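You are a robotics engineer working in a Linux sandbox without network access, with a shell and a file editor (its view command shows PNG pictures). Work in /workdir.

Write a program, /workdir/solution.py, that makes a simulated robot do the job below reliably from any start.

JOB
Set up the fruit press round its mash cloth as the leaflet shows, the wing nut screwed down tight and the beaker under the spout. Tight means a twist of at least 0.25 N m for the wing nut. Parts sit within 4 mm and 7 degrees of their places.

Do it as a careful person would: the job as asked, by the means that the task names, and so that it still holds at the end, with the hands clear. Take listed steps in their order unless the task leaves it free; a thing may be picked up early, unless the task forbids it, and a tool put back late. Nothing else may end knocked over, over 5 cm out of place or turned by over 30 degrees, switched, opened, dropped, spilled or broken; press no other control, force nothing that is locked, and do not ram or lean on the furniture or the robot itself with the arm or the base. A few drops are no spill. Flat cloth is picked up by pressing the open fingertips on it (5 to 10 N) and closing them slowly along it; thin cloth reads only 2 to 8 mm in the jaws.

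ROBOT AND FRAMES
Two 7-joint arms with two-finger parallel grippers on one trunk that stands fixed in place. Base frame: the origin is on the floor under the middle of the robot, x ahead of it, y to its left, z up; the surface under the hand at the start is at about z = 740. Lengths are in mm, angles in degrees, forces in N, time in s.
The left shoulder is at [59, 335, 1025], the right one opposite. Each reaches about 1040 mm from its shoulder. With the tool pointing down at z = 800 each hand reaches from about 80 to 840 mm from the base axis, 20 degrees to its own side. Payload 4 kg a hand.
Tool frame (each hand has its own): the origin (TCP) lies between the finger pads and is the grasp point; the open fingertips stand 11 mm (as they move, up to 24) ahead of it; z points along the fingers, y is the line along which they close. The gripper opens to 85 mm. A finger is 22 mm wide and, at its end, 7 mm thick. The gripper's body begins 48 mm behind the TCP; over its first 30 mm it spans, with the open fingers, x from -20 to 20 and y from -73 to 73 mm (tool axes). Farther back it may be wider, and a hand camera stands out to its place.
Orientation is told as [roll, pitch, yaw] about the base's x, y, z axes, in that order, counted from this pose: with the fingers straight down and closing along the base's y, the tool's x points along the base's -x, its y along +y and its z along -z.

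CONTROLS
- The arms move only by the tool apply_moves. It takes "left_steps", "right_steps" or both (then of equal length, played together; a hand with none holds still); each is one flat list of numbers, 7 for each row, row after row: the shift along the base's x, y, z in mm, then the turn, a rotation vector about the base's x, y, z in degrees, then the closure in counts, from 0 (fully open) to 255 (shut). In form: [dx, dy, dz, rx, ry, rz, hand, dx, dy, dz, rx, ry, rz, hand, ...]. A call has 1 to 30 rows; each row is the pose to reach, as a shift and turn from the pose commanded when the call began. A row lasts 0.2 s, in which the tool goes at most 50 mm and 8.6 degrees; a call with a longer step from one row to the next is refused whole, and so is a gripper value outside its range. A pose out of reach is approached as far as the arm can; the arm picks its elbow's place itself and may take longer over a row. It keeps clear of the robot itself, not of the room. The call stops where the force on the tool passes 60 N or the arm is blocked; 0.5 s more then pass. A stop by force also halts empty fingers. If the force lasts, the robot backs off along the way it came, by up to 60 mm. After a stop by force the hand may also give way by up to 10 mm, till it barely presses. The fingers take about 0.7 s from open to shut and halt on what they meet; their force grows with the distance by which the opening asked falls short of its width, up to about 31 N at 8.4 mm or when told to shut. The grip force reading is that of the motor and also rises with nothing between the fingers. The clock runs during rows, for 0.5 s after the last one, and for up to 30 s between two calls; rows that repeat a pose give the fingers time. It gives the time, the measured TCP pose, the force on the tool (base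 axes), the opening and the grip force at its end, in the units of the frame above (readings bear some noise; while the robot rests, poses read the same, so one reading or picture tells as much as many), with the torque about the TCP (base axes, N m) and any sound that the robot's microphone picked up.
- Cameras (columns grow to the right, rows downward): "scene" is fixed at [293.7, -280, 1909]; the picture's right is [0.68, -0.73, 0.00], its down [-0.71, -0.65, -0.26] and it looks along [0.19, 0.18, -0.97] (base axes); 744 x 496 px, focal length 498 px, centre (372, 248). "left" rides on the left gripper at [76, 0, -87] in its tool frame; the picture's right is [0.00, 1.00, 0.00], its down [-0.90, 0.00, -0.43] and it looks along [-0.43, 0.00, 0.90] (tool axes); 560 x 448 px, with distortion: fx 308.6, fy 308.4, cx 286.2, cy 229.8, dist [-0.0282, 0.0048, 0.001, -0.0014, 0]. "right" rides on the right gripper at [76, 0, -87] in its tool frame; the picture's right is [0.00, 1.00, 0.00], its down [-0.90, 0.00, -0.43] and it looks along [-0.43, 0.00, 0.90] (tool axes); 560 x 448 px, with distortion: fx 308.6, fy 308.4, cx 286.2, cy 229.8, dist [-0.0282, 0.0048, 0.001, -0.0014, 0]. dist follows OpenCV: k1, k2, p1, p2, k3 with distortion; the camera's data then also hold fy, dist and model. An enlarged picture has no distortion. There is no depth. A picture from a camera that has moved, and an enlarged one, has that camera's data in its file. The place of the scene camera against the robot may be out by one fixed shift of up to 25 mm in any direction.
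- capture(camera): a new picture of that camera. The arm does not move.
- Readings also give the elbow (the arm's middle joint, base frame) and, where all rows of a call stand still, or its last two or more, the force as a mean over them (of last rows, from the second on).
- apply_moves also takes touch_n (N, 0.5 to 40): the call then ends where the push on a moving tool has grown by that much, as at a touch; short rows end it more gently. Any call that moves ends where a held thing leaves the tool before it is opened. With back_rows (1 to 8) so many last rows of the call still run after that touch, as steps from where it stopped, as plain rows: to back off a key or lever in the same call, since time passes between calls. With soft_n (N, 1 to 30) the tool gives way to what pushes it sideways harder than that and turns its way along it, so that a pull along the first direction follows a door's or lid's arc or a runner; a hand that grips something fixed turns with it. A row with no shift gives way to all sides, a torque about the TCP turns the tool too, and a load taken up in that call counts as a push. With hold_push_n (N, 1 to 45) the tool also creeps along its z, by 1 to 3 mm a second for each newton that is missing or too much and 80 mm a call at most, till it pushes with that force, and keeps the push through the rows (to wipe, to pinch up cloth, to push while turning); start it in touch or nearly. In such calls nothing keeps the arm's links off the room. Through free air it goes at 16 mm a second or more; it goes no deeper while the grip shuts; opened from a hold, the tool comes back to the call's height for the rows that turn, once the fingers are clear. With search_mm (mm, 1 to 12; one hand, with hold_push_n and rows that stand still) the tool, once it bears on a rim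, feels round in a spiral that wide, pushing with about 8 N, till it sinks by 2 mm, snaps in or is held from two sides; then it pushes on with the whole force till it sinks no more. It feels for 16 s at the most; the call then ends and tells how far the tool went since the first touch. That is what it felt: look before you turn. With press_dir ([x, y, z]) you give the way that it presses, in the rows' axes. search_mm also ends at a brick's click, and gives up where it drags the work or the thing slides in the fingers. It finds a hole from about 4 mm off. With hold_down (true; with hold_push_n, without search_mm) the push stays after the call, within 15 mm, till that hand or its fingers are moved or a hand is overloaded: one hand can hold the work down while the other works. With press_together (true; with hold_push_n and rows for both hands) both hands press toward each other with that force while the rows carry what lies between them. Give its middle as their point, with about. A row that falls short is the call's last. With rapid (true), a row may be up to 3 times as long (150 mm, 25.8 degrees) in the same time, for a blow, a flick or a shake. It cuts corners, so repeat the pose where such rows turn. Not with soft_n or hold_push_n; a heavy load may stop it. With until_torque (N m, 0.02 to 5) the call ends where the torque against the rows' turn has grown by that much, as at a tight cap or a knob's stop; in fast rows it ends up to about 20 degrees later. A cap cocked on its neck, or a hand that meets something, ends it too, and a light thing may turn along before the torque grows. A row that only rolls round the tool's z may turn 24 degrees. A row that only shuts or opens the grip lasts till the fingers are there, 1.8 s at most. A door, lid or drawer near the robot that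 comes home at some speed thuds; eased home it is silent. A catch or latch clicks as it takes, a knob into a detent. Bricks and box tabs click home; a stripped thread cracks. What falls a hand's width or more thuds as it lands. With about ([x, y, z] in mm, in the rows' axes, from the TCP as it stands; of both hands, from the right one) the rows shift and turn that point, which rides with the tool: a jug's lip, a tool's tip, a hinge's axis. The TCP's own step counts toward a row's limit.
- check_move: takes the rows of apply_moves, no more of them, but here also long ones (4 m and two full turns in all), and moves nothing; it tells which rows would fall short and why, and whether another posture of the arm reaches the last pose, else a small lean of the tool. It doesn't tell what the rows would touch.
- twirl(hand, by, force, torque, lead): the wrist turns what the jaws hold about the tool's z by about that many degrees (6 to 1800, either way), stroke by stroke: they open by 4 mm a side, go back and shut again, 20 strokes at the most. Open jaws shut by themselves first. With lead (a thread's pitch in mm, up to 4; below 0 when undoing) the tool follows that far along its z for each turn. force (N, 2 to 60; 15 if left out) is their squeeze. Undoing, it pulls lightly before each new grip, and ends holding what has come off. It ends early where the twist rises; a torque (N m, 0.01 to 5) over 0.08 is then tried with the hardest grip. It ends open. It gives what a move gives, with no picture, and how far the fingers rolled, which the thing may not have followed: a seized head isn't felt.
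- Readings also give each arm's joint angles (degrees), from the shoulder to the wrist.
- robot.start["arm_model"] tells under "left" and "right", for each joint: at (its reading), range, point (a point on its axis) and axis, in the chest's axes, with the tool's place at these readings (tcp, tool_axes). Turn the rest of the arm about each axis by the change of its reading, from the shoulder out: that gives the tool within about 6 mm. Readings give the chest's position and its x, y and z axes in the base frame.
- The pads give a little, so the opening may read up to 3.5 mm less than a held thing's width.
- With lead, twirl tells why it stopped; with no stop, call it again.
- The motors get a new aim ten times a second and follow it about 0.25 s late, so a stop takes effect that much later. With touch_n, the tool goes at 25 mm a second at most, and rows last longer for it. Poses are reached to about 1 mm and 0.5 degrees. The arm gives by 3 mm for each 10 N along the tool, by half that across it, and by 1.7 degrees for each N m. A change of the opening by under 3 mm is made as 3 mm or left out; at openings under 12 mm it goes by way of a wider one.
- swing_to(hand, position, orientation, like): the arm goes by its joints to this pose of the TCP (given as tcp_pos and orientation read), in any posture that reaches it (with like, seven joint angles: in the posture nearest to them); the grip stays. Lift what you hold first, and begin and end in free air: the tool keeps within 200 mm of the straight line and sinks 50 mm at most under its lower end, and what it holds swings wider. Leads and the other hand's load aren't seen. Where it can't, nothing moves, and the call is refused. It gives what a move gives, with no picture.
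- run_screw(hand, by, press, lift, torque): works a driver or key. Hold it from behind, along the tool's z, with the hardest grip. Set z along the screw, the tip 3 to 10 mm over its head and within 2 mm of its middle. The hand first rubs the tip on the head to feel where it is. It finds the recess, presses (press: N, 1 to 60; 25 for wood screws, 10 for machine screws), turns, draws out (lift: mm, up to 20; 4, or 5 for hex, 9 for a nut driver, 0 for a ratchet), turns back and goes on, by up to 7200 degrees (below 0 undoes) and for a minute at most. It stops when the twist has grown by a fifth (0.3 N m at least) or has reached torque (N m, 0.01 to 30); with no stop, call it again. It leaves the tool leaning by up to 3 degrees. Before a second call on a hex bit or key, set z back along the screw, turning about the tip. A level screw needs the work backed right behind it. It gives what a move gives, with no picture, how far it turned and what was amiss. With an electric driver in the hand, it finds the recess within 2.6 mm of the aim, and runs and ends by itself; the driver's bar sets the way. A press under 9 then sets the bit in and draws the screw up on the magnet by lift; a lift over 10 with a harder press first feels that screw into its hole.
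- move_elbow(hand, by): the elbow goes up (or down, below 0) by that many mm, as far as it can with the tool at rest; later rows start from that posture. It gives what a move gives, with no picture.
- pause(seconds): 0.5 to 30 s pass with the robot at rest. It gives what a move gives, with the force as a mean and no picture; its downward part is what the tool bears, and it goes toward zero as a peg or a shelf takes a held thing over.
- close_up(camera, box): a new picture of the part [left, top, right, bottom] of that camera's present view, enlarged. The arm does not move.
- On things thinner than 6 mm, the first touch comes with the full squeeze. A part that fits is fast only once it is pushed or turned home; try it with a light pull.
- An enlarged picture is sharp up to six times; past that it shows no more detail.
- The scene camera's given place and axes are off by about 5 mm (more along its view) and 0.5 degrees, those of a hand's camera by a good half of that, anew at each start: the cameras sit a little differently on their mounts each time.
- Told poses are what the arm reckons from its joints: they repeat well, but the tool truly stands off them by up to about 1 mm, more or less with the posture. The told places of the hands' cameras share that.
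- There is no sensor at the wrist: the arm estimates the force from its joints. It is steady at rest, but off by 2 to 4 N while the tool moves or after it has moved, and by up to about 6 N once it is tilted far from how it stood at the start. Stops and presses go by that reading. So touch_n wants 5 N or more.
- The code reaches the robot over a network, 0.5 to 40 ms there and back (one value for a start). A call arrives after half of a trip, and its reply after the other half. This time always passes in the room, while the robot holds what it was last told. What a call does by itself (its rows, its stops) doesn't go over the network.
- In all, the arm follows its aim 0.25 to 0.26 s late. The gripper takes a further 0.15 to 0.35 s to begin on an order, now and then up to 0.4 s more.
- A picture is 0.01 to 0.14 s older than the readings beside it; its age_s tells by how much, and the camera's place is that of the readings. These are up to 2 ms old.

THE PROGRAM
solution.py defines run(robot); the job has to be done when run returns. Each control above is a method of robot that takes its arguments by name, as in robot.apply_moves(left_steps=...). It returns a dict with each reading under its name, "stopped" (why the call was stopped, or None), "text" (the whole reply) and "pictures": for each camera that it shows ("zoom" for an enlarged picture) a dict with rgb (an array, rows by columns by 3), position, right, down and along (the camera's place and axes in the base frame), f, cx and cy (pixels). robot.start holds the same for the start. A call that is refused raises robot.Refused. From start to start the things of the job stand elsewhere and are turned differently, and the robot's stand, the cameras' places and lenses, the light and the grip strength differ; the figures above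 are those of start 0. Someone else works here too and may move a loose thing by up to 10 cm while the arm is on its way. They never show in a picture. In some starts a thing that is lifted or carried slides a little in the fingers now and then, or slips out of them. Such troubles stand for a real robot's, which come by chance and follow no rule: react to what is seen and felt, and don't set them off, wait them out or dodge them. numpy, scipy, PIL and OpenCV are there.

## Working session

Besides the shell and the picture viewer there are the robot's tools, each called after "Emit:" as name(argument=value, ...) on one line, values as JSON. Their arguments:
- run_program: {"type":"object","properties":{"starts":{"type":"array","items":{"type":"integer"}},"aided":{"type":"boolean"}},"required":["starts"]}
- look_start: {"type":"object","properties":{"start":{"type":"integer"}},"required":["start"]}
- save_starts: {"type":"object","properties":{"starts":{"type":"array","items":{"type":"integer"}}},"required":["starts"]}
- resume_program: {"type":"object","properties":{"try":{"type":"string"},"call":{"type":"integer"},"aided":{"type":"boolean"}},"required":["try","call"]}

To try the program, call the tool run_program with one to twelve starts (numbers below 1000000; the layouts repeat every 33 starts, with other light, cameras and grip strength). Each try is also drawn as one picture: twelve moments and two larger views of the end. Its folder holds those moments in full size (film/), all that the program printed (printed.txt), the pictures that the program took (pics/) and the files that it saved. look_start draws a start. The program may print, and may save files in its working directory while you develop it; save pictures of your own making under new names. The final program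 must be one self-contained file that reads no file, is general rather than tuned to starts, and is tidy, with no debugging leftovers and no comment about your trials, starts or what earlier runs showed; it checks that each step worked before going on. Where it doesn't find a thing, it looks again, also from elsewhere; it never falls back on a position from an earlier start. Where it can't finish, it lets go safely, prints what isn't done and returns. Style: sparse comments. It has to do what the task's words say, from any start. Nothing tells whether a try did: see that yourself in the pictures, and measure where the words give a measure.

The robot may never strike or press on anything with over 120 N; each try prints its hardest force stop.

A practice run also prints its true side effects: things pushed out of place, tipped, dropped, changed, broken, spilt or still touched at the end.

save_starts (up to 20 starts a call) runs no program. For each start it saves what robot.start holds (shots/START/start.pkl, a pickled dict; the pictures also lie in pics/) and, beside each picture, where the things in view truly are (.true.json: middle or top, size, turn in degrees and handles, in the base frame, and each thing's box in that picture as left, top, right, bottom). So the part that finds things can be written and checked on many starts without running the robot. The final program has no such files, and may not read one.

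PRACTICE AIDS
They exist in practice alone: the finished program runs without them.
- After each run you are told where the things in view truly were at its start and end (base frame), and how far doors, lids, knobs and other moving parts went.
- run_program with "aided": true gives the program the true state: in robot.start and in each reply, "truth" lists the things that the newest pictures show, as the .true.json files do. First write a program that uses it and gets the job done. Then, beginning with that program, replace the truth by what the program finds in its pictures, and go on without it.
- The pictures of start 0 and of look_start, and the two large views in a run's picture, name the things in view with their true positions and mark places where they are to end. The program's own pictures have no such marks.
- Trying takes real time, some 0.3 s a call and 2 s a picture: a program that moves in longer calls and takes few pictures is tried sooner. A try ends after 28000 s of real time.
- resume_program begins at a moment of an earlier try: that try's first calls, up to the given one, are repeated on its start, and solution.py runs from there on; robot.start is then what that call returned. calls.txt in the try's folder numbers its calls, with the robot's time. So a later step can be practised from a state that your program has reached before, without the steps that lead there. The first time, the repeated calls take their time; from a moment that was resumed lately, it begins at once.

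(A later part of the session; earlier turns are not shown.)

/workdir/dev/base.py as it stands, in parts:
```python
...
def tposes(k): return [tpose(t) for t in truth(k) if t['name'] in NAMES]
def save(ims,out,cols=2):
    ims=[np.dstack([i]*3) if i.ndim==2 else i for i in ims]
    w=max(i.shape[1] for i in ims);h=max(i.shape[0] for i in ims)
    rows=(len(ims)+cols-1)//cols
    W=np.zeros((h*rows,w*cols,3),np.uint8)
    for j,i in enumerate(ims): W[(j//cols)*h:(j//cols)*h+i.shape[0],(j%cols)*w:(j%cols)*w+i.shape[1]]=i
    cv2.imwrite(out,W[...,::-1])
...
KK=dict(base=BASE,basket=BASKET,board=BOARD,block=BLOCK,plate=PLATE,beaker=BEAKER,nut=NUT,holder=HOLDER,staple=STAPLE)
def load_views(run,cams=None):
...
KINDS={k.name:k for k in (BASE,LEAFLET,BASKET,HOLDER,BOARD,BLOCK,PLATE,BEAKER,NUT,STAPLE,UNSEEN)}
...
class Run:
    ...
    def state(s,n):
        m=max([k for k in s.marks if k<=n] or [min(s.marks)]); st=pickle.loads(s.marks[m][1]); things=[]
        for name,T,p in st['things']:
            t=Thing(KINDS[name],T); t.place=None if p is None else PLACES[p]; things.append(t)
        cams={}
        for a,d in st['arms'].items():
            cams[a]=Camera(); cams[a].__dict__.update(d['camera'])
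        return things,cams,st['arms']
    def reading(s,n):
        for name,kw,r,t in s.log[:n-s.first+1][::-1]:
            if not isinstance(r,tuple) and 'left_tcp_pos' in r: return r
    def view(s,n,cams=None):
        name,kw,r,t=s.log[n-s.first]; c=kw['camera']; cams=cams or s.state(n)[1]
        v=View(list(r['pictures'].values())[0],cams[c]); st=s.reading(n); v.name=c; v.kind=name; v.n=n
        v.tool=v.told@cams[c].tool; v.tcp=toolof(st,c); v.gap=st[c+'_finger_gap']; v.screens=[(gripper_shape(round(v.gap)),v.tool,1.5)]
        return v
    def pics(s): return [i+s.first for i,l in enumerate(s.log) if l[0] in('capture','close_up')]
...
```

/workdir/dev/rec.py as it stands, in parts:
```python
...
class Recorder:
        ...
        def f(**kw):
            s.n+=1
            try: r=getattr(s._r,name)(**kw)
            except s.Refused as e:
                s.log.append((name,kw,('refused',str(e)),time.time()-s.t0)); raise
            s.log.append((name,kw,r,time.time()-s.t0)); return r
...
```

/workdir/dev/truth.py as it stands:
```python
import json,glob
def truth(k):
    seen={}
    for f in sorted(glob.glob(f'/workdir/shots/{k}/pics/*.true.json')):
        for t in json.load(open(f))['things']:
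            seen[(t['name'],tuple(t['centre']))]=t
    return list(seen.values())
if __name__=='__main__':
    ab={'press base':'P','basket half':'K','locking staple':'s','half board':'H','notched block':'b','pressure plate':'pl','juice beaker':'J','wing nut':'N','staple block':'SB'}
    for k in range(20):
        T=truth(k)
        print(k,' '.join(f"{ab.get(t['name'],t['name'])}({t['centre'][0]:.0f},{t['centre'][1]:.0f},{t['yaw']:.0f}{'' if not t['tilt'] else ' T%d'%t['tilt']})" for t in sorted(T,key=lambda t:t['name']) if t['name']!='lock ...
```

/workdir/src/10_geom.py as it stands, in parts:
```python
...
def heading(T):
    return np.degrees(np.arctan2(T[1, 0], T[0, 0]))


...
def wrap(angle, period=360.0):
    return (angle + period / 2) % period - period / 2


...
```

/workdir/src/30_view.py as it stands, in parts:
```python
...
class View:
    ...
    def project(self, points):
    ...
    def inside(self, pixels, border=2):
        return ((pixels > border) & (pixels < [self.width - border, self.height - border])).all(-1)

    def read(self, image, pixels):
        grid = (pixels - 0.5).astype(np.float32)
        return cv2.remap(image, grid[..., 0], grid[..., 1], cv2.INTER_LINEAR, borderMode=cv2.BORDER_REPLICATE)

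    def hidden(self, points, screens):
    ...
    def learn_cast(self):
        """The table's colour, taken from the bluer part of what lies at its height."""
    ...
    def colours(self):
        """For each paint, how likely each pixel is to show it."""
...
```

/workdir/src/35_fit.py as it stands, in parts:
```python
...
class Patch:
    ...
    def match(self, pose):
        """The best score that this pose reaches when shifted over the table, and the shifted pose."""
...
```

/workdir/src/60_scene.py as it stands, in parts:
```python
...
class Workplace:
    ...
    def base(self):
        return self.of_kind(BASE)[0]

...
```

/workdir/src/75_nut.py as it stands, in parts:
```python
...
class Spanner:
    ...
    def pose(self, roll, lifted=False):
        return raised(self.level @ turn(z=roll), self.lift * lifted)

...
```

Emit:
run_program(starts=[1,11,3,4,9,16])

```text
start 1: the program ran to its end; ended at 844 s after 452 calls; force stops 0; side effects: none; picture: runs/023_start1/film.png
truly, at the start (base frame, mm): press base middle [754.0, -4.0, 863.0], turned 168.0 degrees; basket half middle [670.0, 256.0, 786.0], turned 82.0 degrees; locking staple middle [730.0, -227.0, 767.0], turned -92.0 degrees; basket half middle [652.0, 428.0, 786.0], turned -21.0 degrees; locking staple middle [728.0, -291.0, 767.0], turned -92.0 degrees; half board middle [524.0, 150.0, 753.0], turned -88.0 degrees; half board middle [518.0, 367.0, 753.0], turned 174.0 degrees; notched block middle [525.0, 10.0, 750.0], turned -15.0 degrees; notched block middle [790.0, -280.0, 750.0], turned 109.0 degrees; notched block middle [475.0, -203.0, 750.0], turned -76.0 degrees; notched block middle [585.0, -391.0, 750.0], turned -67.0 degrees; pressure plate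 middle [664.0, -494.0, 750.0], turned 96.0 degrees; juice beaker middle [566.0, -283.0, 766.0], turned 135.0 degrees; wing nut middle [553.0, -146.0, 755.0], turned 127.0 degrees; staple block middle [729.0, -259.0, 755.0], turned -92.0 degrees
truly, at the end (base frame, mm): press base middle [754.0, -4.0, 863.0], turned 168.0 degrees; basket half middle [781.0, -38.0, 864.0], turned -12.0 degrees; locking staple middle [733.0, -106.0, 899.0], turned -11.0 degrees; basket half middle [715.0, -25.0, 864.0], turned 169.0 degrees; locking staple middle [457.0, -38.0, 743.0], turned -60.0 degrees; half board middle [524.0, 150.0, 753.0], turned -88.0 degrees; half board middle [518.0, 367.0, 753.0], turned 174.0 degrees; notched block middle [525.0, 10.0, 750.0], turned -15.0 degrees; notched block middle [790.0, -280.0, 750.0], turned 109.0 degrees; notched block middle [475.0, -203.0, 750.0], turned -76.0 degrees; notched block middle [585.0, -391.0, 750.0], turned -67.0 degrees; pressure plate middle [664.0, -494.0, 750.0], turned 96.0 degrees; juice beaker middle [566.0, -283.0, 766.0], turned 135.0 degrees; wing nut middle [553.0, -146.0, 755.0], turned 127.0 degrees
Setback: the staple cannot be put there as it is held
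Setback: no staple is in sight
Setback: no staple is in sight
Setback: no staple is in sight
Setback: no staple is in sight
Setback: no staple is in sight
Not done: staple, half board, half board, lower block, lower block, upper block, upper block, pressure plate, wing nut, beaker, tightening the wing nut
calls 452 real time 763 cpu 74

start 11: the program ran to its end; ended at 1069 s after 562 calls; force stops 0; side effects: none; picture: runs/023_start11/film.png
truly, at the start (base frame, mm): press base middle [585.0, 2.0, 863.0], turned 91.0 degrees; basket half middle [921.0, 108.0, 786.0], turned -34.0 degrees; locking staple middle [658.0, -188.0, 767.0], turned -93.0 degrees; basket half middle [791.0, 345.0, 786.0], turned 117.0 degrees; locking staple middle [654.0, -252.0, 767.0], turned -93.0 degrees; half board middle [596.0, 224.0, 753.0], turned -91.0 degrees; half board middle [620.0, 357.0, 753.0], turned -58.0 degrees; notched block middle [642.0, -398.0, 750.0], turned 84.0 degrees; notched block middle [755.0, -281.0, 750.0], turned 178.0 degrees; notched block middle [771.0, -387.0, 750.0], turned -53.0 degrees; notched block middle [703.0, -485.0, 750.0], turned 123.0 degrees; pressure plate middle [543.0, -368.0, 750.0], turned -150.0 degrees; juice beaker middle [804.0, -193.0, 766.0], turned 45.0 degrees; wing nut middle [565.0, -250.0, 755.0], turned 144.0 degrees; staple block middle [656.0, -220.0, 755.0], turned -93.0 degrees
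truly, at the end (base frame, mm): press base middle [585.0, 2.0, 863.0], turned 91.0 degrees; basket half middle [558.0, -32.0, 864.0], turned -89.0 degrees; locking staple middle [481.0, 0.0, 899.0], turned -89.0 degrees; basket half middle [557.0, 34.0, 864.0], turned 91.0 degrees; locking staple middle [633.0, 3.0, 899.0], turned -89.0 degrees; half board middle [558.0, -27.0, 901.0], turned -89.0 degrees; half board middle [557.0, 29.0, 901.0], turned 91.0 degrees; notched block middle [581.0, 1.0, 918.0], turned -90.0 degrees; notched block middle [534.0, 1.0, 918.0], turned 91.0 degrees; notched block middle [557.0, 25.0, 932.0], turned 1.0 degrees; notched block middle [558.0, -23.0, 932.0], turned -179.0 degrees; pressure plate middle [558.0, 1.0, 952.0], turned 26.0 degrees; juice beaker middle [475.0, -194.0, 766.0], turned 40.0 degrees; wing nut middle [557.0, 1.0, 977.0], turned -22.0 degrees
Setback: the hand was stopped at the wing nut: out of reach
Setback: the hand was stopped at the wing nut: out of reach
Setback: the hand was stopped at the wing nut: out of reach
Setback: the hand was stopped at the wing nut: out of reach
Setback: the beaker met something on its way in
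Setback: no clear way for the arm
Not done: beaker
calls 562 real time 1188 cpu 109

start 3: the program ran to its end; ended at 108 s after 55 calls; force stops 0; side effects: none; picture: runs/023_start3/film.png
truly, at the start (base frame, mm): press base middle [643.0, 11.0, 863.0], turned -89.0 degrees; basket half middle [722.0, 201.0, 786.0], turned -82.0 degrees; locking staple middle [646.0, -183.0, 767.0], turned -127.0 degrees; basket half middle [754.0, 351.0, 786.0], turned 38.0 degrees; locking staple middle [608.0, -233.0, 767.0], turned -127.0 degrees; half board middle [450.0, -38.0, 753.0], turned 12.0 degrees; half board middle [497.0, 303.0, 753.0], turned 75.0 degrees; notched block middle [481.0, -145.0, 750.0], turned 178.0 degrees; notched block middle [530.0, -217.0, 750.0], turned -71.0 degrees; notched block middle [499.0, -321.0, 750.0], turned 131.0 degrees; notched block middle [732.0, -372.0, 750.0], turned 24.0 degrees; pressure plate middle [539.0, -425.0, 750.0], turned -24.0 degrees; juice beaker middle [854.0, -68.0, 766.0], turned -165.0 degrees; wing nut middle [629.0, -302.0, 755.0], turned 5.0 degrees; staple block middle [627.0, -208.0, 755.0], turned -127.0 degrees
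truly, at the end (base frame, mm): press base middle [643.0, 11.0, 863.0], turned -89.0 degrees; basket half middle [722.0, 201.0, 786.0], turned -82.0 degrees; locking staple middle [646.0, -183.0, 767.0], turned -127.0 degrees; basket half middle [754.0, 351.0, 786.0], turned 38.0 degrees; locking staple middle [608.0, -233.0, 767.0], turned -127.0 degrees; half board middle [450.0, -38.0, 753.0], turned 12.0 degrees; half board middle [497.0, 303.0, 753.0], turned 75.0 degrees; notched block middle [481.0, -145.0, 750.0], turned 178.0 degrees; notched block middle [530.0, -217.0, 750.0], turned -71.0 degrees; notched block middle [499.0, -321.0, 750.0], turned 131.0 degrees; notched block middle [732.0, -372.0, 750.0], turned 24.0 degrees; pressure plate middle [539.0, -425.0, 750.0], turned -24.0 degrees; wing nut middle [629.0, -302.0, 755.0], turned 5.0 degrees; staple block middle [627.0, -208.0, 755.0], turned -127.0 degrees
Traceback (most recent call last):
  File "solution.py", line 2182, in run
    try: fn(r)
         ~~^^^
  File "solution.py", line 2189, in exp
    if 'STATE' not in globals(): job.survey()
                                 ~~~~~~~~~~^^
  File "solution.py", line 1620, in survey
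    raise Setback("the press base is not in sight")
<run_path>.Setback: the press base is not in sight
calls 55 real time 100 cpu 7

start 4: the program ran to its end; ended at 1222 s after 604 calls; force stops 0; side effects: none; picture: runs/023_start4/film.png
truly, at the start (base frame, mm): press base middle [625.0, 104.0, 863.0], turned -92.0 degrees; basket half middle [642.0, 345.0, 786.0], turned 94.0 degrees; locking staple middle [695.0, -103.0, 767.0], turned -90.0 degrees; basket half middle [613.0, 536.0, 786.0], turned -7.0 degrees; locking staple middle [695.0, -167.0, 767.0], turned -90.0 degrees; half board middle [446.0, 305.0, 753.0], turned -25.0 degrees; half board middle [454.0, 551.0, 753.0], turned -60.0 degrees; notched block middle [458.0, -56.0, 750.0], turned -6.0 degrees; notched block middle [512.0, -245.0, 750.0], turned -24.0 degrees; notched block middle [773.0, -224.0, 750.0], turned 45.0 degrees; notched block middle [608.0, -104.0, 750.0], turned -110.0 degrees; pressure plate middle [643.0, -306.0, 750.0], turned -169.0 degrees; juice beaker middle [531.0, -160.0, 766.0], turned 4.0 degrees; wing nut middle [774.0, -81.0, 755.0], turned 141.0 degrees
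truly, at the end (base frame, mm): press base middle [625.0, 104.0, 863.0], turned -92.0 degrees; basket half middle [654.0, 137.0, 864.0], turned 87.0 degrees; locking staple middle [728.0, 100.0, 899.0], turned -90.0 degrees; basket half middle [652.0, 71.0, 864.0], turned -92.0 degrees; locking staple middle [577.0, 107.0, 899.0], turned -90.0 degrees; half board middle [654.0, 132.0, 901.0], turned 88.0 degrees; half board middle [652.0, 75.0, 901.0], turned -92.0 degrees; notched block middle [629.0, 104.0, 918.0], turned -92.0 degrees; notched block middle [676.0, 103.0, 918.0], turned -92.0 degrees; notched block middle [652.0, 80.0, 932.0], turned -2.0 degrees; notched block middle [654.0, 127.0, 932.0], turned -2.0 degrees; pressure plate middle [652.0, 104.0, 952.0], turned 134.0 degrees; juice beaker middle [531.0, -160.0, 766.0], turned 4.0 degrees; wing nut middle [774.0, -81.0, 755.0], turned 141.0 degrees
Setback: no wing nut is in sight
Setback: no wing nut is in sight
Setback: no wing nut is in sight
Setback: no wing nut is in sight
Setback: no wing nut is in sight
Setback: no wing nut is in sight
Not done: wing nut, beaker, tightening the wing nut
calls 604 real time 1204 cpu 191

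start 9: the program ran to its end; ended at 1040 s after 543 calls; force stops 0; side effects: none; picture: runs/023_start9/film.png
truly, at the start (base frame, mm): press base middle [681.0, 29.0, 863.0], turned -93.0 degrees; basket half middle [704.0, 269.0, 786.0], turned 122.0 degrees; locking staple middle [679.0, -146.0, 767.0], turned -72.0 degrees; basket half middle [752.0, 455.0, 786.0], turned 4.0 degrees; locking staple middle [698.0, -207.0, 767.0], turned -72.0 degrees; half board middle [405.0, 199.0, 753.0], turned -109.0 degrees; half board middle [618.0, 455.0, 753.0], turned -122.0 degrees; notched block middle [456.0, -20.0, 750.0], turned -92.0 degrees; notched block middle [480.0, -321.0, 750.0], turned -32.0 degrees; notched block middle [607.0, -226.0, 750.0], turned -122.0 degrees; notched block middle [774.0, -238.0, 750.0], turned 127.0 degrees; pressure plate middle [549.0, -444.0, 750.0], turned 179.0 degrees; juice beaker middle [581.0, -352.0, 766.0], turned -20.0 degrees; wing nut middle [511.0, -232.0, 755.0], turned -71.0 degrees; staple block middle [689.0, -177.0, 755.0], turned -72.0 degrees
truly, at the end (base frame, mm): press base middle [681.0, 29.0, 863.0], turned -93.0 degrees; basket half middle [711.0, 60.0, 864.0], turned 87.0 degrees; locking staple middle [633.0, 32.0, 899.0], turned -94.0 degrees; basket half middle [706.0, -6.0, 864.0], turned -94.0 degrees; locking staple middle [785.0, 23.0, 899.0], turned -94.0 degrees; half board middle [708.0, 0.0, 901.0], turned -93.0 degrees; half board middle [711.0, 55.0, 901.0], turned 87.0 degrees; notched block middle [711.0, 52.0, 932.0], turned 177.0 degrees; notched block middle [686.0, 29.0, 918.0], turned -93.0 degrees; notched block middle [733.0, 27.0, 918.0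], turned -93.0 degrees; notched block middle [708.0, 4.0, 932.0], turned 176.0 degrees; pressure plate middle [709.0, 28.0, 952.0], turned 116.0 degrees; juice beaker middle [583.0, 36.0, 780.0], turned -125.0 degrees; wing nut middle [709.0, 27.0, 977.0], turned -39.0 degrees
Setback: the hand was stopped at the wing nut: out of reach
Setback: the hand was stopped at the wing nut: out of reach
Setback: the hand was stopped at the wing nut: out of reach
Setback: the hand was stopped at the wing nut: out of reach
Setback: the hand was stopped at the wing nut: out of reach
The fruit press is set up.
calls 543 real time 1139 cpu 102

start 16: the program ran to its end; ended at 918 s after 489 calls; force stops 0; side effects: none; picture: runs/023_start16/film.png
truly, at the start (base frame, mm): press base middle [627.0, -107.0, 863.0], turned -82.0 degrees; basket half middle [735.0, 136.0, 786.0], turned 163.0 degrees; locking staple middle [583.0, -342.0, 767.0], turned -90.0 degrees; basket half middle [699.0, 338.0, 786.0], turned -105.0 degrees; locking staple middle [582.0, -406.0, 767.0], turned -90.0 degrees; half board middle [434.0, 183.0, 753.0], turned -177.0 degrees; half board middle [513.0, 317.0, 753.0], turned -93.0 degrees; notched block middle [410.0, -427.0, 750.0], turned 46.0 degrees; notched block middle [422.0, -128.0, 750.0], turned -120.0 degrees; notched block middle [499.0, -435.0, 750.0], turned -85.0 degrees; notched block middle [398.0, -313.0, 750.0], turned 42.0 degrees; pressure plate middle [682.0, -579.0, 750.0], turned -52.0 degrees; juice beaker middle [722.0, -424.0, 766.0], turned -11.0 degrees; wing nut middle [566.0, -538.0, 755.0], turned 37.0 degrees; staple block middle [583.0, -374.0, 755.0], turned -90.0 degrees
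truly, at the end (base frame, mm): press base middle [627.0, -107.0, 863.0], turned -82.0 degrees; basket half middle [651.0, -71.0, 864.0], turned 98.0 degrees; locking staple middle [580.0, -114.0, 899.0], turned -83.0 degrees; basket half middle [659.0, -137.0, 864.0], turned -82.0 degrees; locking staple middle [731.0, -93.0, 899.0], turned -84.0 degrees; half board middle [659.0, -132.0, 901.0], turned -82.0 degrees; half board middle [651.0, -77.0, 901.0], turned 98.0 degrees; notched block middle [652.0, -80.0, 932.0], turned -172.0 degrees; notched block middle [679.0, -101.0, 918.0], turned -82.0 degrees; notched block middle [631.0, -108.0, 918.0], turned -82.0 degrees; notched block middle [659.0, -127.0, 932.0], turned -171.0 degrees; pressure plate middle [656.0, -104.0, 952.0], turned -68.0 degrees; juice beaker middle [722.0, -424.0, 766.0], turned -11.0 degrees; wing nut middle [655.0, -103.0, 981.0], turned 44.0 degrees; staple block middle [583.0, -374.0, 755.0], turned -90.0 degrees; leaflet middle [901.0, -393.0, 873.0], turned -92.0 degrees
Setback: the notched block does not go into its place
Setback: the hand was stopped at the wing nut: out of reach
Setback: the wing nut did not come up
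Setback: the hand was stopped at the wing nut: out of reach
Setback: the hand was stopped at the wing nut: out of reach
Setback: the hand was stopped at the wing nut: out of reach
Setback: the arm was stopped: out of reach
Not done: beaker, tightening the wing nut
calls 489 real time 1049 cpu 109
```

```bash
cd /workdir && cat > /tmp/st.py <<'EOF'
exec(open('/workdir/dev/base.py').read())
for r in ('023_start9','023_start11','023_start16'):
    R=Run(r); c=0
    for n,(name,kw,rep,t) in enumerate(R.log):
        if isinstance(rep,tuple): print(r,n,name,rep); continue
        if n and 'out of reach' in rep.get('text',''):
            s='left' if 'left_steps' in kw else 'right'; st=np.array(kw[s+'_steps']).reshape(-1,7)
            print(r,n,len(st),st[-1].round(1),R.reading(n-1)[s+'_joint angles'],'->',rep[s+'_joint angles'],rep[s+'_orientation'])
            if not c: print([l for l in rep['text'].split('\n') if 'reach' in l])
            c+=1
EOF
python /tmp/st.py | cut -c1-420; grep -E "=== screw|stroke|nut at|SETBACK" runs/023_start9/notes.txt | cut -c1-120 | head -24
```

```text
023_start9 290 12 [   0.     0.     0.    68.2  -31.8 -206.7  111. ] [5.6, 53.2, -54.0, 53.2, 47.8, 69.9, 82.6] -> [2.3, 69.5, -97.0, 52.0, 87.9, 90.8, 175.6] [9.0, -17.7, -52.9]
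['left hand out of reach, approached as far as the arm can: row 7 (row 7: joint 7 at its end (1 is at the shoulder); short by 0.0 mm and 19.0 degrees)']
023_start9 315 12 [   0.     0.     0.    68.2  -31.8 -206.7  111. ] [5.9, 53.4, -54.2, 52.7, 48.6, 70.8, 82.6] -> [2.4, 74.2, -108.3, 55.2, 99.1, 96.5, 175.2] [10.3, -18.4, -54.5]
023_start9 317 13 [  0.   0.  58.   0.   0.   0. 111.] [2.4, 74.2, -108.3, 55.2, 99.1, 96.5, 175.2] -> [2.2, 71.7, -104.5, 54.0, 95.2, 94.8, 175.2] [10.4, -18.4, -53.9]
023_start9 360 12 [   0.     0.     0.    68.2  -31.8 -206.7  111. ] [4.8, 54.5, -57.7, 52.8, 51.3, 71.5, 81.5] -> [2.2, 69.5, -97.1, 52.5, 88.3, 90.8, 175.1] [9.3, -17.8, -52.8]
023_start9 362 13 [  0.   0.  58.   0.   0.   0. 111.] [2.2, 69.5, -97.1, 52.5, 88.3, 90.7, 175.0] -> [2.4, 70.0, -99.5, 52.1, 90.2, 92.3, 175.3] [9.3, -17.9, -52.7]
023_start9 406 12 [   0.     0.     0.    68.2  -31.8 -206.7  111. ] [4.9, 54.3, -57.4, 53.0, 51.1, 71.4, 81.4] -> [2.4, 69.9, -97.9, 52.2, 88.9, 91.3, 175.2] [9.1, -17.7, -52.7]
023_start9 408 13 [  0.   0.  58.   0.   0.   0. 111.] [2.3, 69.9, -97.9, 52.3, 88.9, 91.3, 175.2] -> [2.7, 70.0, -99.3, 51.4, 90.0, 92.4, 175.7] [9.1, -17.7, -52.7]
023_start9 451 12 [   0.     0.     0.    68.2  -31.8 -206.7  111. ] [5.8, 53.5, -54.2, 52.6, 48.3, 70.7, 82.7] -> [2.0, 69.3, -96.5, 52.8, 87.6, 90.0, 175.2] [9.3, -18.1, -53.0]
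023_start9 453 13 [  0.   0.  58.   0.   0.   0. 111.] [2.0, 69.3, -96.5, 52.8, 87.6, 90.0, 175.2] -> [3.0, 72.0, -104.2, 52.1, 94.9, 94.9, 175.0] [9.3, -18.0, -52.5]
023_start11 261 12 [   0.     0.     0.     6.4    4.3 -219.9  111. ] [57.9, 49.1, 60.9, 59.0, -42.2, 89.4, -80.7] -> [60.6, 71.9, 113.9, 59.9, -86.5, 117.6, -175.6] [1.1, -1.8, 0.7]
['right hand out of reach, approached as far as the arm can: row 7 (row 7: joint 6, 7 at its end (1 is at the shoulder); short by 2.0 mm and 12.0 degrees)']
023_start11 263 30 [-125.5 -458.9   82.4   -2.3   -1.4  179.4  111. ] [60.7, 71.9, 113.9, 59.9, -86.5, 117.5, -175.6] -> [60.7, 70.4, 114.0, 59.2, -85.7, 117.8, -175.2] [1.4, -2.4, 1.2]
023_start11 264 30 [-129.8 -476.2   69.1   -3.1   -2.1  185.4  111. ] [60.7, 70.4, 114.0, 59.2, -85.7, 117.8, -175.2] -> [60.5, 68.0, 112.3, 57.7, -83.3, 117.5, -175.7] [1.4, -2.4, 1.3]
023_start11 265 30 [-128.6 -474.1   54.2   -3.1   -2.1  185.3  111. ] [60.5, 68.0, 112.3, 57.7, -83.3, 117.5, -175.7] -> [60.2, 66.7, 112.1, 56.9, -82.9, 118.0, -175.5] [1.9, -2.6, 1.7]
023_start11 266 30 [-128.3 -472.9   47.9   -3.3   -2.8  184.9  111. ] [60.2, 66.7, 112.1, 56.9, -82.9, 118.0, -175.5] -> [60.4, 65.2, 111.0, 56.3, -81.2, 117.5, -175.5] [1.8, -2.9, 2.0]
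023_start11 287 12 [   0.     0.     0.     6.4    4.3 -219.9  111. ] [59.3, 50.7, 66.0, 59.4, -46.1, 91.0, -79.0] -> [60.7, 72.0, 113.9, 60.0, -86.4, 117.4, -175.1] [1.0, -1.9, 1.1]
023_start11 289 13 [ -2.   -1.1  58.    0.    0.    0.  111. ] [60.7, 72.0, 113.9, 60.0, -86.4, 117.4, -175.1] -> [60.5, 70.4, 113.8, 59.3, -85.7, 117.9, -175.3] [1.5, -2.1, 1.1]
023_start11 290 30 [-129.5 -475.8   70.6   -2.7   -2.2  185.5  111. ] [60.5, 70.4, 113.8, 59.3, -85.7, 117.9, -175.3] -> [60.5, 68.9, 112.3, 58.2, -84.0, 117.4, -175.7] [1.5, -2.1, 1.1]
023_start11 291 30 [-129.5 -475.    62.1   -2.7   -2.2  185.5  111. ] [60.5, 68.9, 112.3, 58.2, -84.0, 117.4, -175.7] -> [60.6, 68.0, 112.6, 57.8, -83.3, 117.7, -175.3] [1.3, -2.6, 1.6]
023_start11 331 12 [   0.     0.     0.     6.4    4.3 -219.9  111. ] [58.8, 50.3, 64.4, 59.1, -45.1, 90.7, -79.6] -> [60.8, 71.8, 113.6, 60.2, -86.3, 117.3, -175.2] [1.3, -1.9, 0.9]
023_start11 333 13 [ -1.9  -1.3  58.    0.    0.    0.  111. ] [60.8, 71.8, 113.6, 60.2, -86.3, 117.3, -175.2] -> [60.5, 70.3, 113.6, 59.0, -85.4, 117.9, -175.6] [1.3, -2.0, 0.9]
023_start11 334 30 [-129.7 -475.5   70.3   -2.6   -1.9  185.7  111. ] [60.5, 70.3, 113.6, 59.0, -85.4, 117.9, -175.6] -> [60.4, 69.3, 113.5, 58.7, -85.1, 118.2, -175.1] [1.8, -2.1, 1.4]
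023_start11 335 30 [-128.6 -475.    61.2   -2.7   -2.6  185.2  111. ] [60.4, 69.3, 113.5, 58.7, -85.1, 118.2, -175.1] -> [60.4, 67.8, 112.1, 57.7, -83.4, 117.8, -175.6] [1.8, -2.1, 1.4]
023_start11 375 12 [   0.     0.     0.     6.4    4.3 -219.9  111. ] [58.9, 50.1, 64.2, 59.2, -44.5, 90.4, -79.6] -> [60.6, 71.9, 113.8, 59.7, -86.4, 117.5, -175.3] [1.0, -1.8, 1.0]
023_start11 377 13 [ -1.8  -1.   58.    0.    0.    0.  111. ] [60.6, 71.9, 113.8, 59.7, -86.3, 117.4, -175.3] -> [60.4, 70.3, 113.7, 59.0, -85.7, 118.0, -175.4] [1.5, -2.0, 1.0]
023_start11 378 30 [-130.  -475.3   70.    -2.6   -2.2  185.6  111. ] [60.4, 70.3, 113.7, 59.0, -85.7, 118.0, -175.4] -> [60.4, 68.8, 112.3, 58.1, -84.0, 117.6, -175.4] [1.5, -2.0, 1.5]
023_start11 379 30 [-129.1 -474.8   61.5   -2.6   -2.2  185.2  111. ] [60.4, 68.8, 112.3, 58.1, -84.0, 117.6, -175.4] -> [60.2, 67.9, 112.3, 57.2, -83.5, 118.1, -175.7] [1.5, -2.0, 1.5]
023_start16 330 12 [   0.     0.     0.    28.6   10.8 -217.9  111. ] [45.2, 50.8, 63.5, 57.8, -47.3, 85.2, -80.2] -> [47.3, 71.5, 112.2, 58.3, -90.1, 111.6, -175.0] [4.2, -7.1, -9.0]
['right hand out of reach, approached as far as the arm can: row 7 (row 7: joint 7 at its end (1 is at the shoulder); short by 1.0 mm and 15.0 degrees)']
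023_start16 332 30 [-197.3 -363.5   81.1   -9.3   -4.   182.1  111. ] [47.3, 71.5, 112.2, 58.3, -90.1, 111.6, -175.0] -> [47.0, 70.7, 112.0, 56.6, -89.5, 112.2, -175.6] [3.7, -6.7, -8.4]
023_start16 333 30 [-204.3 -379.4   75.7   -9.3   -4.3  188.3  111. ] [47.0, 70.7, 112.0, 56.6, -89.5, 112.2, -175.6] -> [47.4, 70.4, 112.3, 56.6, -89.2, 112.1, -175.1] [3.5, -7.2, -7.9]
023_start16 334 30 [-203.4 -380.3   71.5   -9.9   -4.   187.9  111. ] [47.4, 70.4, 112.3, 56.6, -89.2, 112.1, -175.1] -> [47.1, 70.4, 113.7, 55.9, -90.3, 113.3, -175.6] [3.5, -7.2, -7.9]
023_start16 335 30 [-202.8 -381.1   65.6   -9.9   -4.   187.8  111. ] [47.1, 70.4, 113.7, 55.9, -90.3, 113.3, -175.6] -> [47.1, 69.7, 113.6, 55.3, -89.9, 113.6, -175.2] [3.4, -7.2, -7.0]
023_start16 336 30 [-201.3 -382.5   59.6   -9.8   -4.   187.1  111. ] [47.1, 69.7, 113.6, 55.3, -89.9, 113.6, -175.2] -> [46.9, 69.1, 113.4, 53.8, -89.6, 114.1, -175.5] [3.0, -6.9, -6.4]
023_start16 337 30 [-200.4 -383.6   54.3   -9.3   -3.5  186.7  111. ] [46.9, 69.1, 113.4, 53.8, -89.6, 114.1, -175.5] -> [47.1, 68.9, 113.6, 53.7, -89.3, 114.0, -175.1] [2.7, -7.3, -5.9]
023_start16 338 30 [-200.  -383.7   51.1   -9.8   -3.1  186.3  111. ] [47.1, 68.9, 113.6, 53.7, -89.3, 114.0, -175.1] -> [46.0, 69.9, 118.7, 53.4, -94.0, 117.3, -175.4] [3.1, -7.6, -6.0]
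023_start16 396 12 [   0.     0.     0.    28.6   10.8 -217.9  111. ] [44.7, 50.6, 62.4, 57.4, -46.4, 85.1, -80.8] -> [47.9, 68.9, 106.5, 57.9, -84.7, 108.1, -175.3] [4.1, -6.9, -9.1]
023_start16 398 13 [  0.   0.  58.   0.   0.   0. 111.] [47.9, 68.9, 106.5, 57.9, -84.7, 108.1, -175.3] -> [47.8, 68.3, 106.4, 57.3, -84.4, 108.4, -175.1] [4.1, -6.9, -8.5]
023_start16 399 30 [-205.2 -378.    76.7   -9.6   -4.8  188.3  111. ] [47.8, 68.3, 106.4, 57.3, -84.4, 108.4, -175.1] -> [47.9, 68.0, 106.6, 56.4, -83.8, 108.6, -175.7] [3.4, -7.0, -8.4]
023_start16 400 30 [-204.8 -378.9   72.2   -9.7   -3.9  188.3  111. ] [47.9, 68.0, 106.6, 56.4, -83.8, 108.6, -175.7] -> [47.9, 67.6, 106.6, 55.9, -83.6, 108.9, -175.5] [3.4, -7.1, -7.9]
023_start16 401 30 [-203.9 -379.6   68.    -9.8   -3.9  187.9  111. ] [47.9, 67.6, 106.6, 55.9, -83.6, 108.9, -175.5] -> [47.8, 67.1, 106.5, 55.3, -83.3, 109.2, -175.4] [3.3, -7.0, -7.4]
023_start16 402 30 [-203.3 -380.1   64.1   -9.6   -3.8  187.5  111. ] [47.8, 67.1, 106.5, 55.3, -83.3, 109.2, -175.4] -> [48.0, 66.0, 105.2, 54.9, -81.8, 108.7, -175.3] [3.3, -7.1, -6.9]
023_start16 441 12 [   0.     0.     0.    28.6   10.8 -217.9  111. ] [43.7, 49.0, 57.9, 57.9, -42.8, 83.0, -82.0] -> [48.0, 67.8, 104.0, 57.7, -82.4, 106.7, -175.6] [4.1, -6.8, -9.2]
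023_start16 443 13 [  0.   0.  58.   0.   0.   0. 111.] [48.0, 67.8, 104.0, 57.7, -82.4, 106.6, -175.6] -> [48.0, 68.8, 107.8, 57.6, -85.1, 109.0, -175.1] [3.8, -7.2, -8.7]
023_start16 444 30 [-204.8 -377.9   75.3  -10.    -4.4  188.5  111. ] [48.0, 68.8, 107.8, 57.6, -85.1, 109.0, -175.1] -> [47.9, 68.3, 107.7, 57.1, -84.9, 109.2, -174.9] [3.8, -7.2, -8.2]
023_start16 445 30 [-204.1 -378.3   71.3  -10.    -4.4  188.1  111. ] [47.9, 68.3, 107.7, 57.1, -84.9, 109.2, -174.9] -> [47.7, 68.0, 107.7, 56.4, -84.7, 109.4, -175.3] [3.8, -7.2, -8.2]
023_start16 446 30 [-204.2 -378.6   67.6  -10.    -4.4  188.1  111. ] [47.7, 68.0, 107.7, 56.4, -84.7, 109.4, -175.3] -> [47.5, 67.5, 107.5, 55.1, -84.3, 110.0, -175.6] [3.4, -6.9, -7.7]
023_start16 447 30 [-203.2 -379.    62.7   -9.5   -3.9  187.7  111. ] [47.5, 67.5, 107.5, 55.1, -84.3, 110.0, -175.6] -> [47.8, 66.2, 105.7, 54.9, -82.3, 109.1, -175.4] [3.4, -7.0, -7.1]
023_start16 486 12 [   0.     0.     0.    28.6   10.8 -217.9  111. ] [45.2, 51.0, 64.1, 57.6, -47.8, 85.5, -79.9] -> [48.1, 68.5, 105.7, 57.6, -83.5, 107.5, -175.4] [3.6, -7.0, -8.9]
023_start16 488 13 [  0.   0.  58.   0.   0.   0. 111.] [48.1, 68.5, 105.7, 57.6, -83.5, 107.4, -175.4] -> [47.9, 68.7, 107.2, 57.2, -84.7, 108.7, -175.2] [3.6, -7.0, -8.5]
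023_start16 489 30 [-205.2 -377.8   77.2   -9.7   -4.1  188.4  111. ] [47.9, 68.7, 107.2, 57.2, -84.7, 108.7, -175.2] -> [47.8, 68.2, 107.1, 56.7, -84.4, 108.9, -175.6] [3.6, -7.1, -8.5]
[279] === screw left lean 20 cost 1.16
[282]   nut at [  0.31   0.   233.95] yaw 7 e0.71
[285]   stroke -10..105 [0.   0.04] 531.5
[290] SETBACK the hand was stopped at the wing nut: out of reach
[305] === screw left lean 20 cost 1.16
[307]   nut at [  0.17  -0.04 232.13] yaw -6 e0.71
[310]   stroke 3..105 [ 0.   -0.01] 587.2
[315] SETBACK the hand was stopped at the wing nut: out of reach
[349] === screw left lean 20 cost 1.17
[352]   nut at [  0.32  -0.23 229.45] yaw -8 e0.67
[355]   stroke 5..105 [ 0.   -0.09] 676.4
[360] SETBACK the hand was stopped at the wing nut: out of reach
[395] === screw left lean 20 cost 1.17
[398]   nut at [  0.33  -0.21 227.82] yaw -3 e0.74
[401]   stroke 0..105 [0. 0.] 767.5
[406] SETBACK the hand was stopped at the wing nut: out of reach
[440] === screw left lean 20 cost 1.17
[443]   nut at [  0.3   -0.06 227.19] yaw -3 e0.77
[446]   stroke 0..105 [ 0.   -0.07] 857.8
[451] SETBACK the hand was stopped at the wing nut: out of reach
[485] === screw left lean 20 cost 1.16
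[488]   nut at [  0.31  -0.06 225.15] yaw -2 e0.74
[495]   stroke -1..105 [ 0.   -0.08 -0.04 -0.1  -0.02 -0.18] 953.6
[507]   stroke -110..105 [ 0.   -0.06  0.1   0.15 -0.04 -0.15 -0.05 -0.09 -0.09] 975.5
```

```bash
cd /workdir && grep -vE " go |elbow" runs/023_start3/notes.txt | cut -c1-150 | head -20; cat > /tmp/v.py <<'EOF'
exec(open('/workdir/dev/base.py').read())
V=load_views('/workdir/runs/023_start3')[:8]
for v in V: v.learn_cast()
print([np.round(v.camera.casts[-1]) for v in V])
ims=[]
for v in (V[2],V[3],V[6],V[7]):
    c=v.colours; ims+=[v.rgb,(np.dstack([np.maximum(c['red'],c['wood']),c['wood'],c['blue']])*255).astype(np.uint8)]
save([cv2.resize(i,None,fx=.7,fy=.7) for i in ims],'/tmp/a.png',4)
EOF
python /tmp/v.py
```

```text
[18]   press base [670.  12.] -89 0.69 e0.33 c0.79 n3.5
[36]   press base [670.  13.] -88 0.75 e0.36 c0.81 n6.7
[55]   press base [670.  13.] -88 0.75 e0.35 c0.79 n8.7
[55] Traceback (most recent call last):
  File "solution.py", line 2182, in run
    try: fn(r)
         ~~^^^
  File "solution.py", line 2189, in exp
    if 'STATE' not in globals(): job.survey()
                                 ~~~~~~~~~~^^
  File "solution.py", line 1620, in survey
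    raise Setback("the press base is not in sight")
<run_path>.Setback: the press base is not in sight

[array([125., 128., 130.]), array([125., 128., 130.]), array([125., 128., 130.]), array([125., 128., 130.]), array([129., 135., 143.]), array([129., 135., 143.]), array([129., 135., 143.]), array([129., 135., 143.])]
```

View /tmp/a.png

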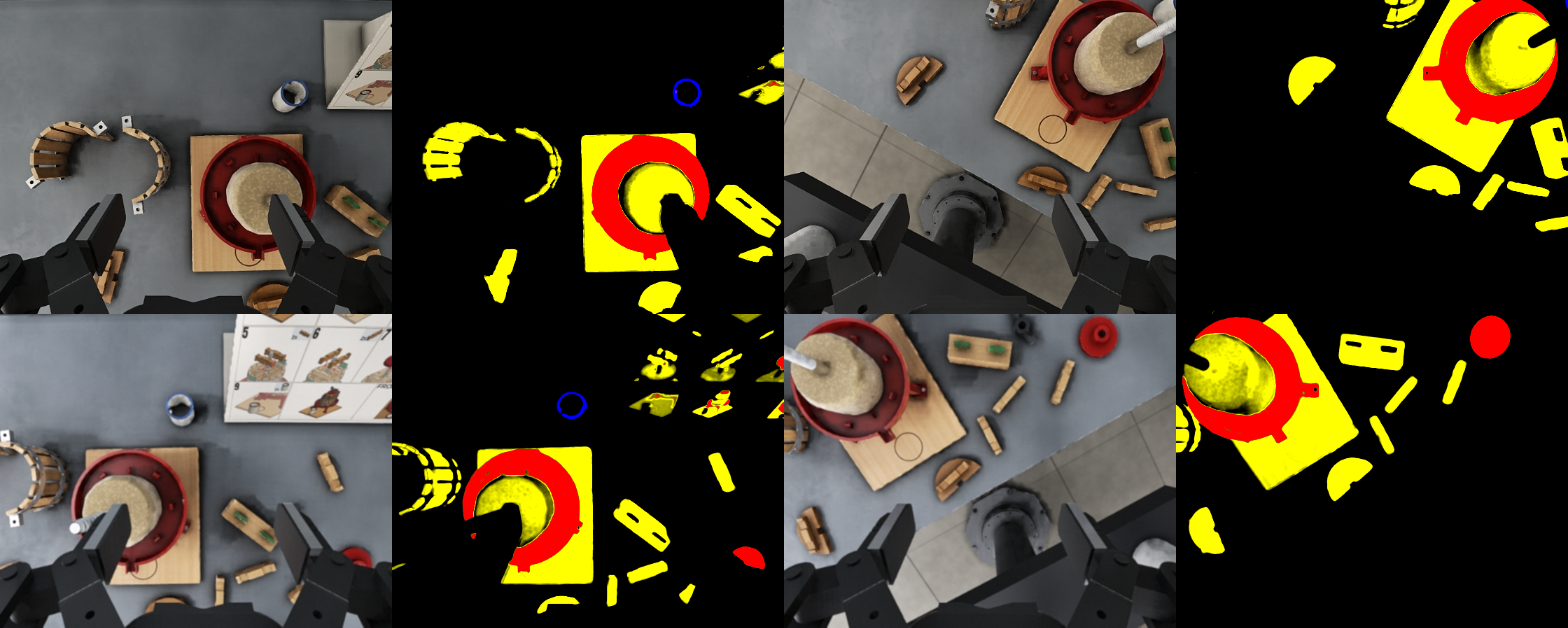

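```bash
cd /workdir && grep -E "wing nut" runs/023_start4/notes.txt | cut -c1-100 | head -12; cat > /tmp/v.py <<'EOF'
exec(open('/workdir/dev/base.py').read())
R=Run('023_start4'); things,cams,_=R.state(100)
ims=[]; P=np.array([774,-81,755.])
for n in R.pics():
    if n>75: break
    v=R.view(n,cams); p=v.project(P)
    if v.kind=='capture' and v.inside(p,10) and (P-v.eye)@v.pose[:3,2]>50 and not v.hidden(P[None],v.screens)[0]:
        M=np.array([[3,0,150-3*p[0]],[0,3,150-3*p[1]]])
        ims+=[cv2.warpAffine(v.rgb,M,(300,300)),cv2.warpAffine((v.colours['dark']*255).astype(np.uint8),M,(300,300))]; print(n,end=' ')
save(ims[:20],'/tmp/a.png',4)
EOF
python /tmp/v.py
```

```text
[35]   wing nut [609. 359.] 47 0.54 e0.34 c0.27 n0.1
[35]   wing nut [774. -81.] 141 0.53 e0.59 c0.29 n10.2
[35]   wing nut [204. -25.] 74 0.51 e0.15 c0.05 n2.3
[35]   wing nut [672. 340.] 147 0.51 e0.24 c0.48 n1.8
[35]   wing nut [ 349. -234.] 150 0.50 e0.13 c-0.00 n1.2
[35]   wing nut [606. 336.] 38 0.45 e0.27 c0.44 n1.6
[35]   wing nut [683. 351.] -175 0.44 e0.29 c0.23 n0.7
[35]   wing nut [374. 170.] 71 0.44 e0.10 c0.08 n4.6
[53]   wing nut [773. -81.] 141 0.52 e0.61 c0.26 n3.7
[53]   wing nut [668. 365.] 145 0.49 e0.33 c0.36 n0.1
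[53]   wing nut [633. 356.] 166 0.49 e0.31 c0.17 n0.7
[53]   wing nut [ 769. -228.] 39 0.43 e0.35 c0.26 n0.0
10 12 17 19 23 25 28 31 33 35 42 44 51 53 60 67 69 
```

View /tmp/a.png

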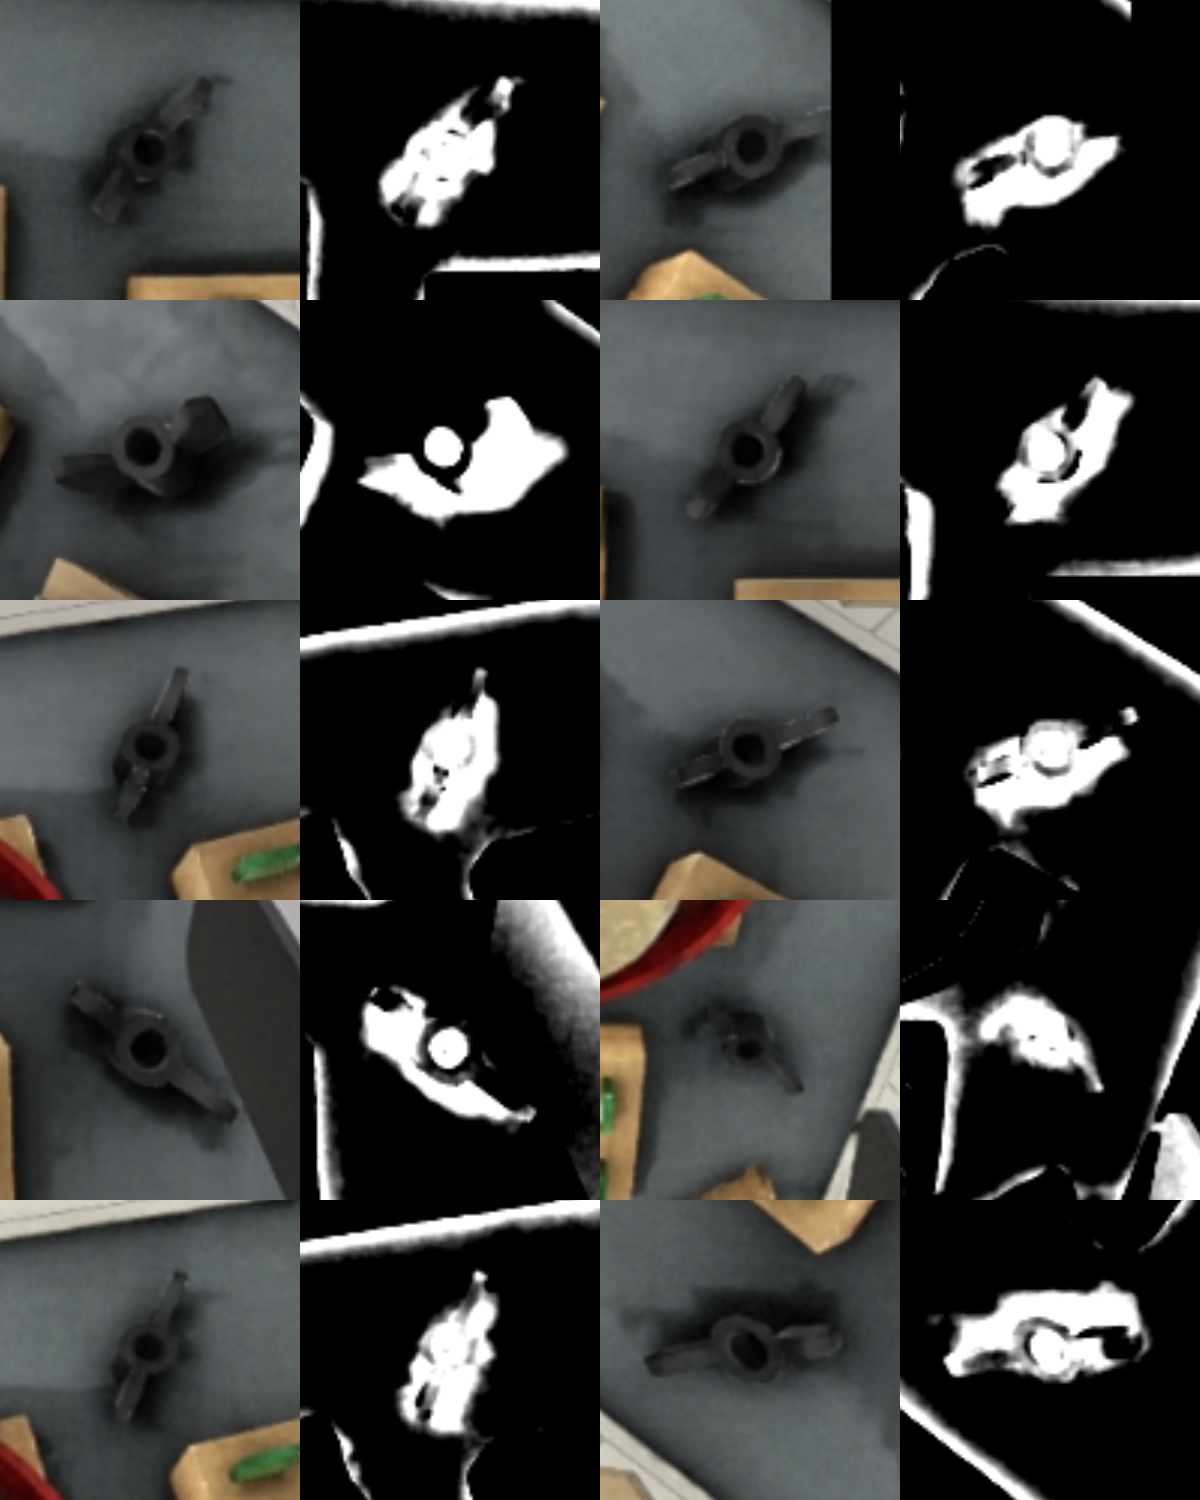

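```bash
cd /workdir && cat > dev/t_scores.py <<'EOF'
exec(open('/workdir/dev/base.py').read())
import collections,os
S=collections.defaultdict(list)
for d in sorted(glob.glob('/workdir/runs/*')):
    if not os.path.exists(d+'/notes.txt') or int(d.split('/')[-1][:3])<int(sys.argv[1]): continue
    k=int(d.split('start')[1])
    if k>19: continue
    T=[(KK[n],P) for n,P in tposes(k)]
    for l in open(d+'/notes.txt'):
        if 'MARK' in l: break
        m=re.match(r'\[\d+\]   ([a-z ]+) \[\s*(\S+)\s+(\S+)\] (\S+) (\S+) e(\S+) c(\S+) n(\S+)',l)
        if not m or m[1] not in KINDS: continue
        kind=KINDS[m[1]]; x,y,h,s,e,c,n=map(float,m.groups()[1:])
        if not any(K is kind for K,P in T): continue
        true=any(K is kind and np.hypot(P[0,3]-x,P[1,3]-y)<6 and (kind.period<20 or abs(wrap(heading(P)-h,kind.period))<8) for K,P in T)
        near=any(K is kind and np.hypot(P[0,3]-x,P[1,3]-y)<70 for K,P in T)
        S[kind.name].append((true,near,e,c,n))
for name,A in S.items():
    A=np.array(A,float); t=A[A[:,0]>0]; f=A[A[:,1]==0]
    sc=lambda a:a[:,2]*a[:,3]*np.minimum(a[:,4]/.5,1)
    print(name,len(t),'true worst',[tuple(r[2:].round(2).tolist()) for r in t[np.argsort(sc(t))[:3]]],'emin',t[:,2].min(),'| false',len(f),[tuple(r[2:].round(2).tolist()) for r in f[np.argsort(-sc(f))[:3]]],'emax',f[f[:,4]>.5,2].max() if (f[:,4]>.5).any() else None)
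EOF
python dev/t_scores.py 9; grep -hE "confirm" runs/02[0-3]*/notes.txt | sed -E 's/^\[[0-9]+\] confirm (.*) \[.*\] e(.*) c(.*)/\1|\2|\3/' | sort -t'|' -k1,1 -k2,2n | awk -F'|' '{if($1!=p){print; c=1;p=$1}else if(c++<3)print}'
```

```text
press base 14 true worst [(0.3, 0.82, 4.4), (0.31, 0.81, 4.4), (0.33, 0.79, 3.5)] emin 0.3 | false 0 [] emax None
basket half 24 true worst [(0.36, 0.73, 8.7), (0.36, 0.73, 8.7), (0.44, 0.76, 8.6)] emin 0.36 | false 89 [(0.3, 0.61, 3.2), (0.31, 0.59, 3.2), (0.3, 0.52, 1.6)] emax 0.31
staple block 10 true worst [(0.46, 0.8, 6.5), (0.51, 0.82, 5.5), (0.59, 0.87, 9.5)] emin 0.46 | false 6 [(0.34, 0.67, 5.6), (0.31, 0.65, 4.8), (0.33, 0.6, 4.5)] emax 0.34
half board 22 true worst [(0.56, 0.85, 2.8), (0.58, 0.91, 6.4), (0.58, 0.91, 2.9)] emin 0.56 | false 18 [(0.32, 0.57, 0.6), (0.3, 0.28, 10.3), (0.18, 0.41, 6.1)] emax 0.32
pressure plate 10 true worst [(0.6, 0.94, 2.2), (0.63, 0.93, 5.8), (0.63, 0.93, 5.8)] emin 0.6 | false 0 [] emax None
notched block 40 true worst [(0.4, 0.76, 5.0), (0.42, 0.73, 6.2), (0.46, 0.74, 7.3)] emin 0.4 | false 19 [(0.31, 0.39, 1.6), (0.41, 0.41, 0.3), (0.22, 0.44, 0.5)] emax 0.31
beaker 10 true worst [(0.62, 0.5, 7.2), (0.63, 0.52, 7.2), (0.58, 0.65, 5.0)] emin 0.58 | false 0 [] emax None
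wing nut 16 true worst [(0.53, 0.29, 2.4), (0.53, 0.29, 2.4), (0.61, 0.26, 3.7)] emin 0.38 | false 75 [(0.31, 0.58, 0.7), (0.27, 0.57, 1.5), (0.26, 0.53, 1.6)] emax 0.31
basket half|0.23|0.68
basket half|0.27|0.68
basket half|0.28|0.71
beaker|0.88|0.87
beaker|0.89|0.85
beaker|0.90|0.83
half board|0.82|0.95
half board|0.82|0.96
half board|0.83|0.98
notched block|0.73|0.97
notched block|0.76|0.97
notched block|0.80|0.98
pressure plate|0.83|0.98
pressure plate|0.84|0.98
pressure plate|0.85|0.97
staple|0.58|0.47
staple|0.58|0.48
staple|0.58|0.56
wing nut|0.45|0.00
wing nut|0.50|0.21
wing nut|0.53|0.25
```

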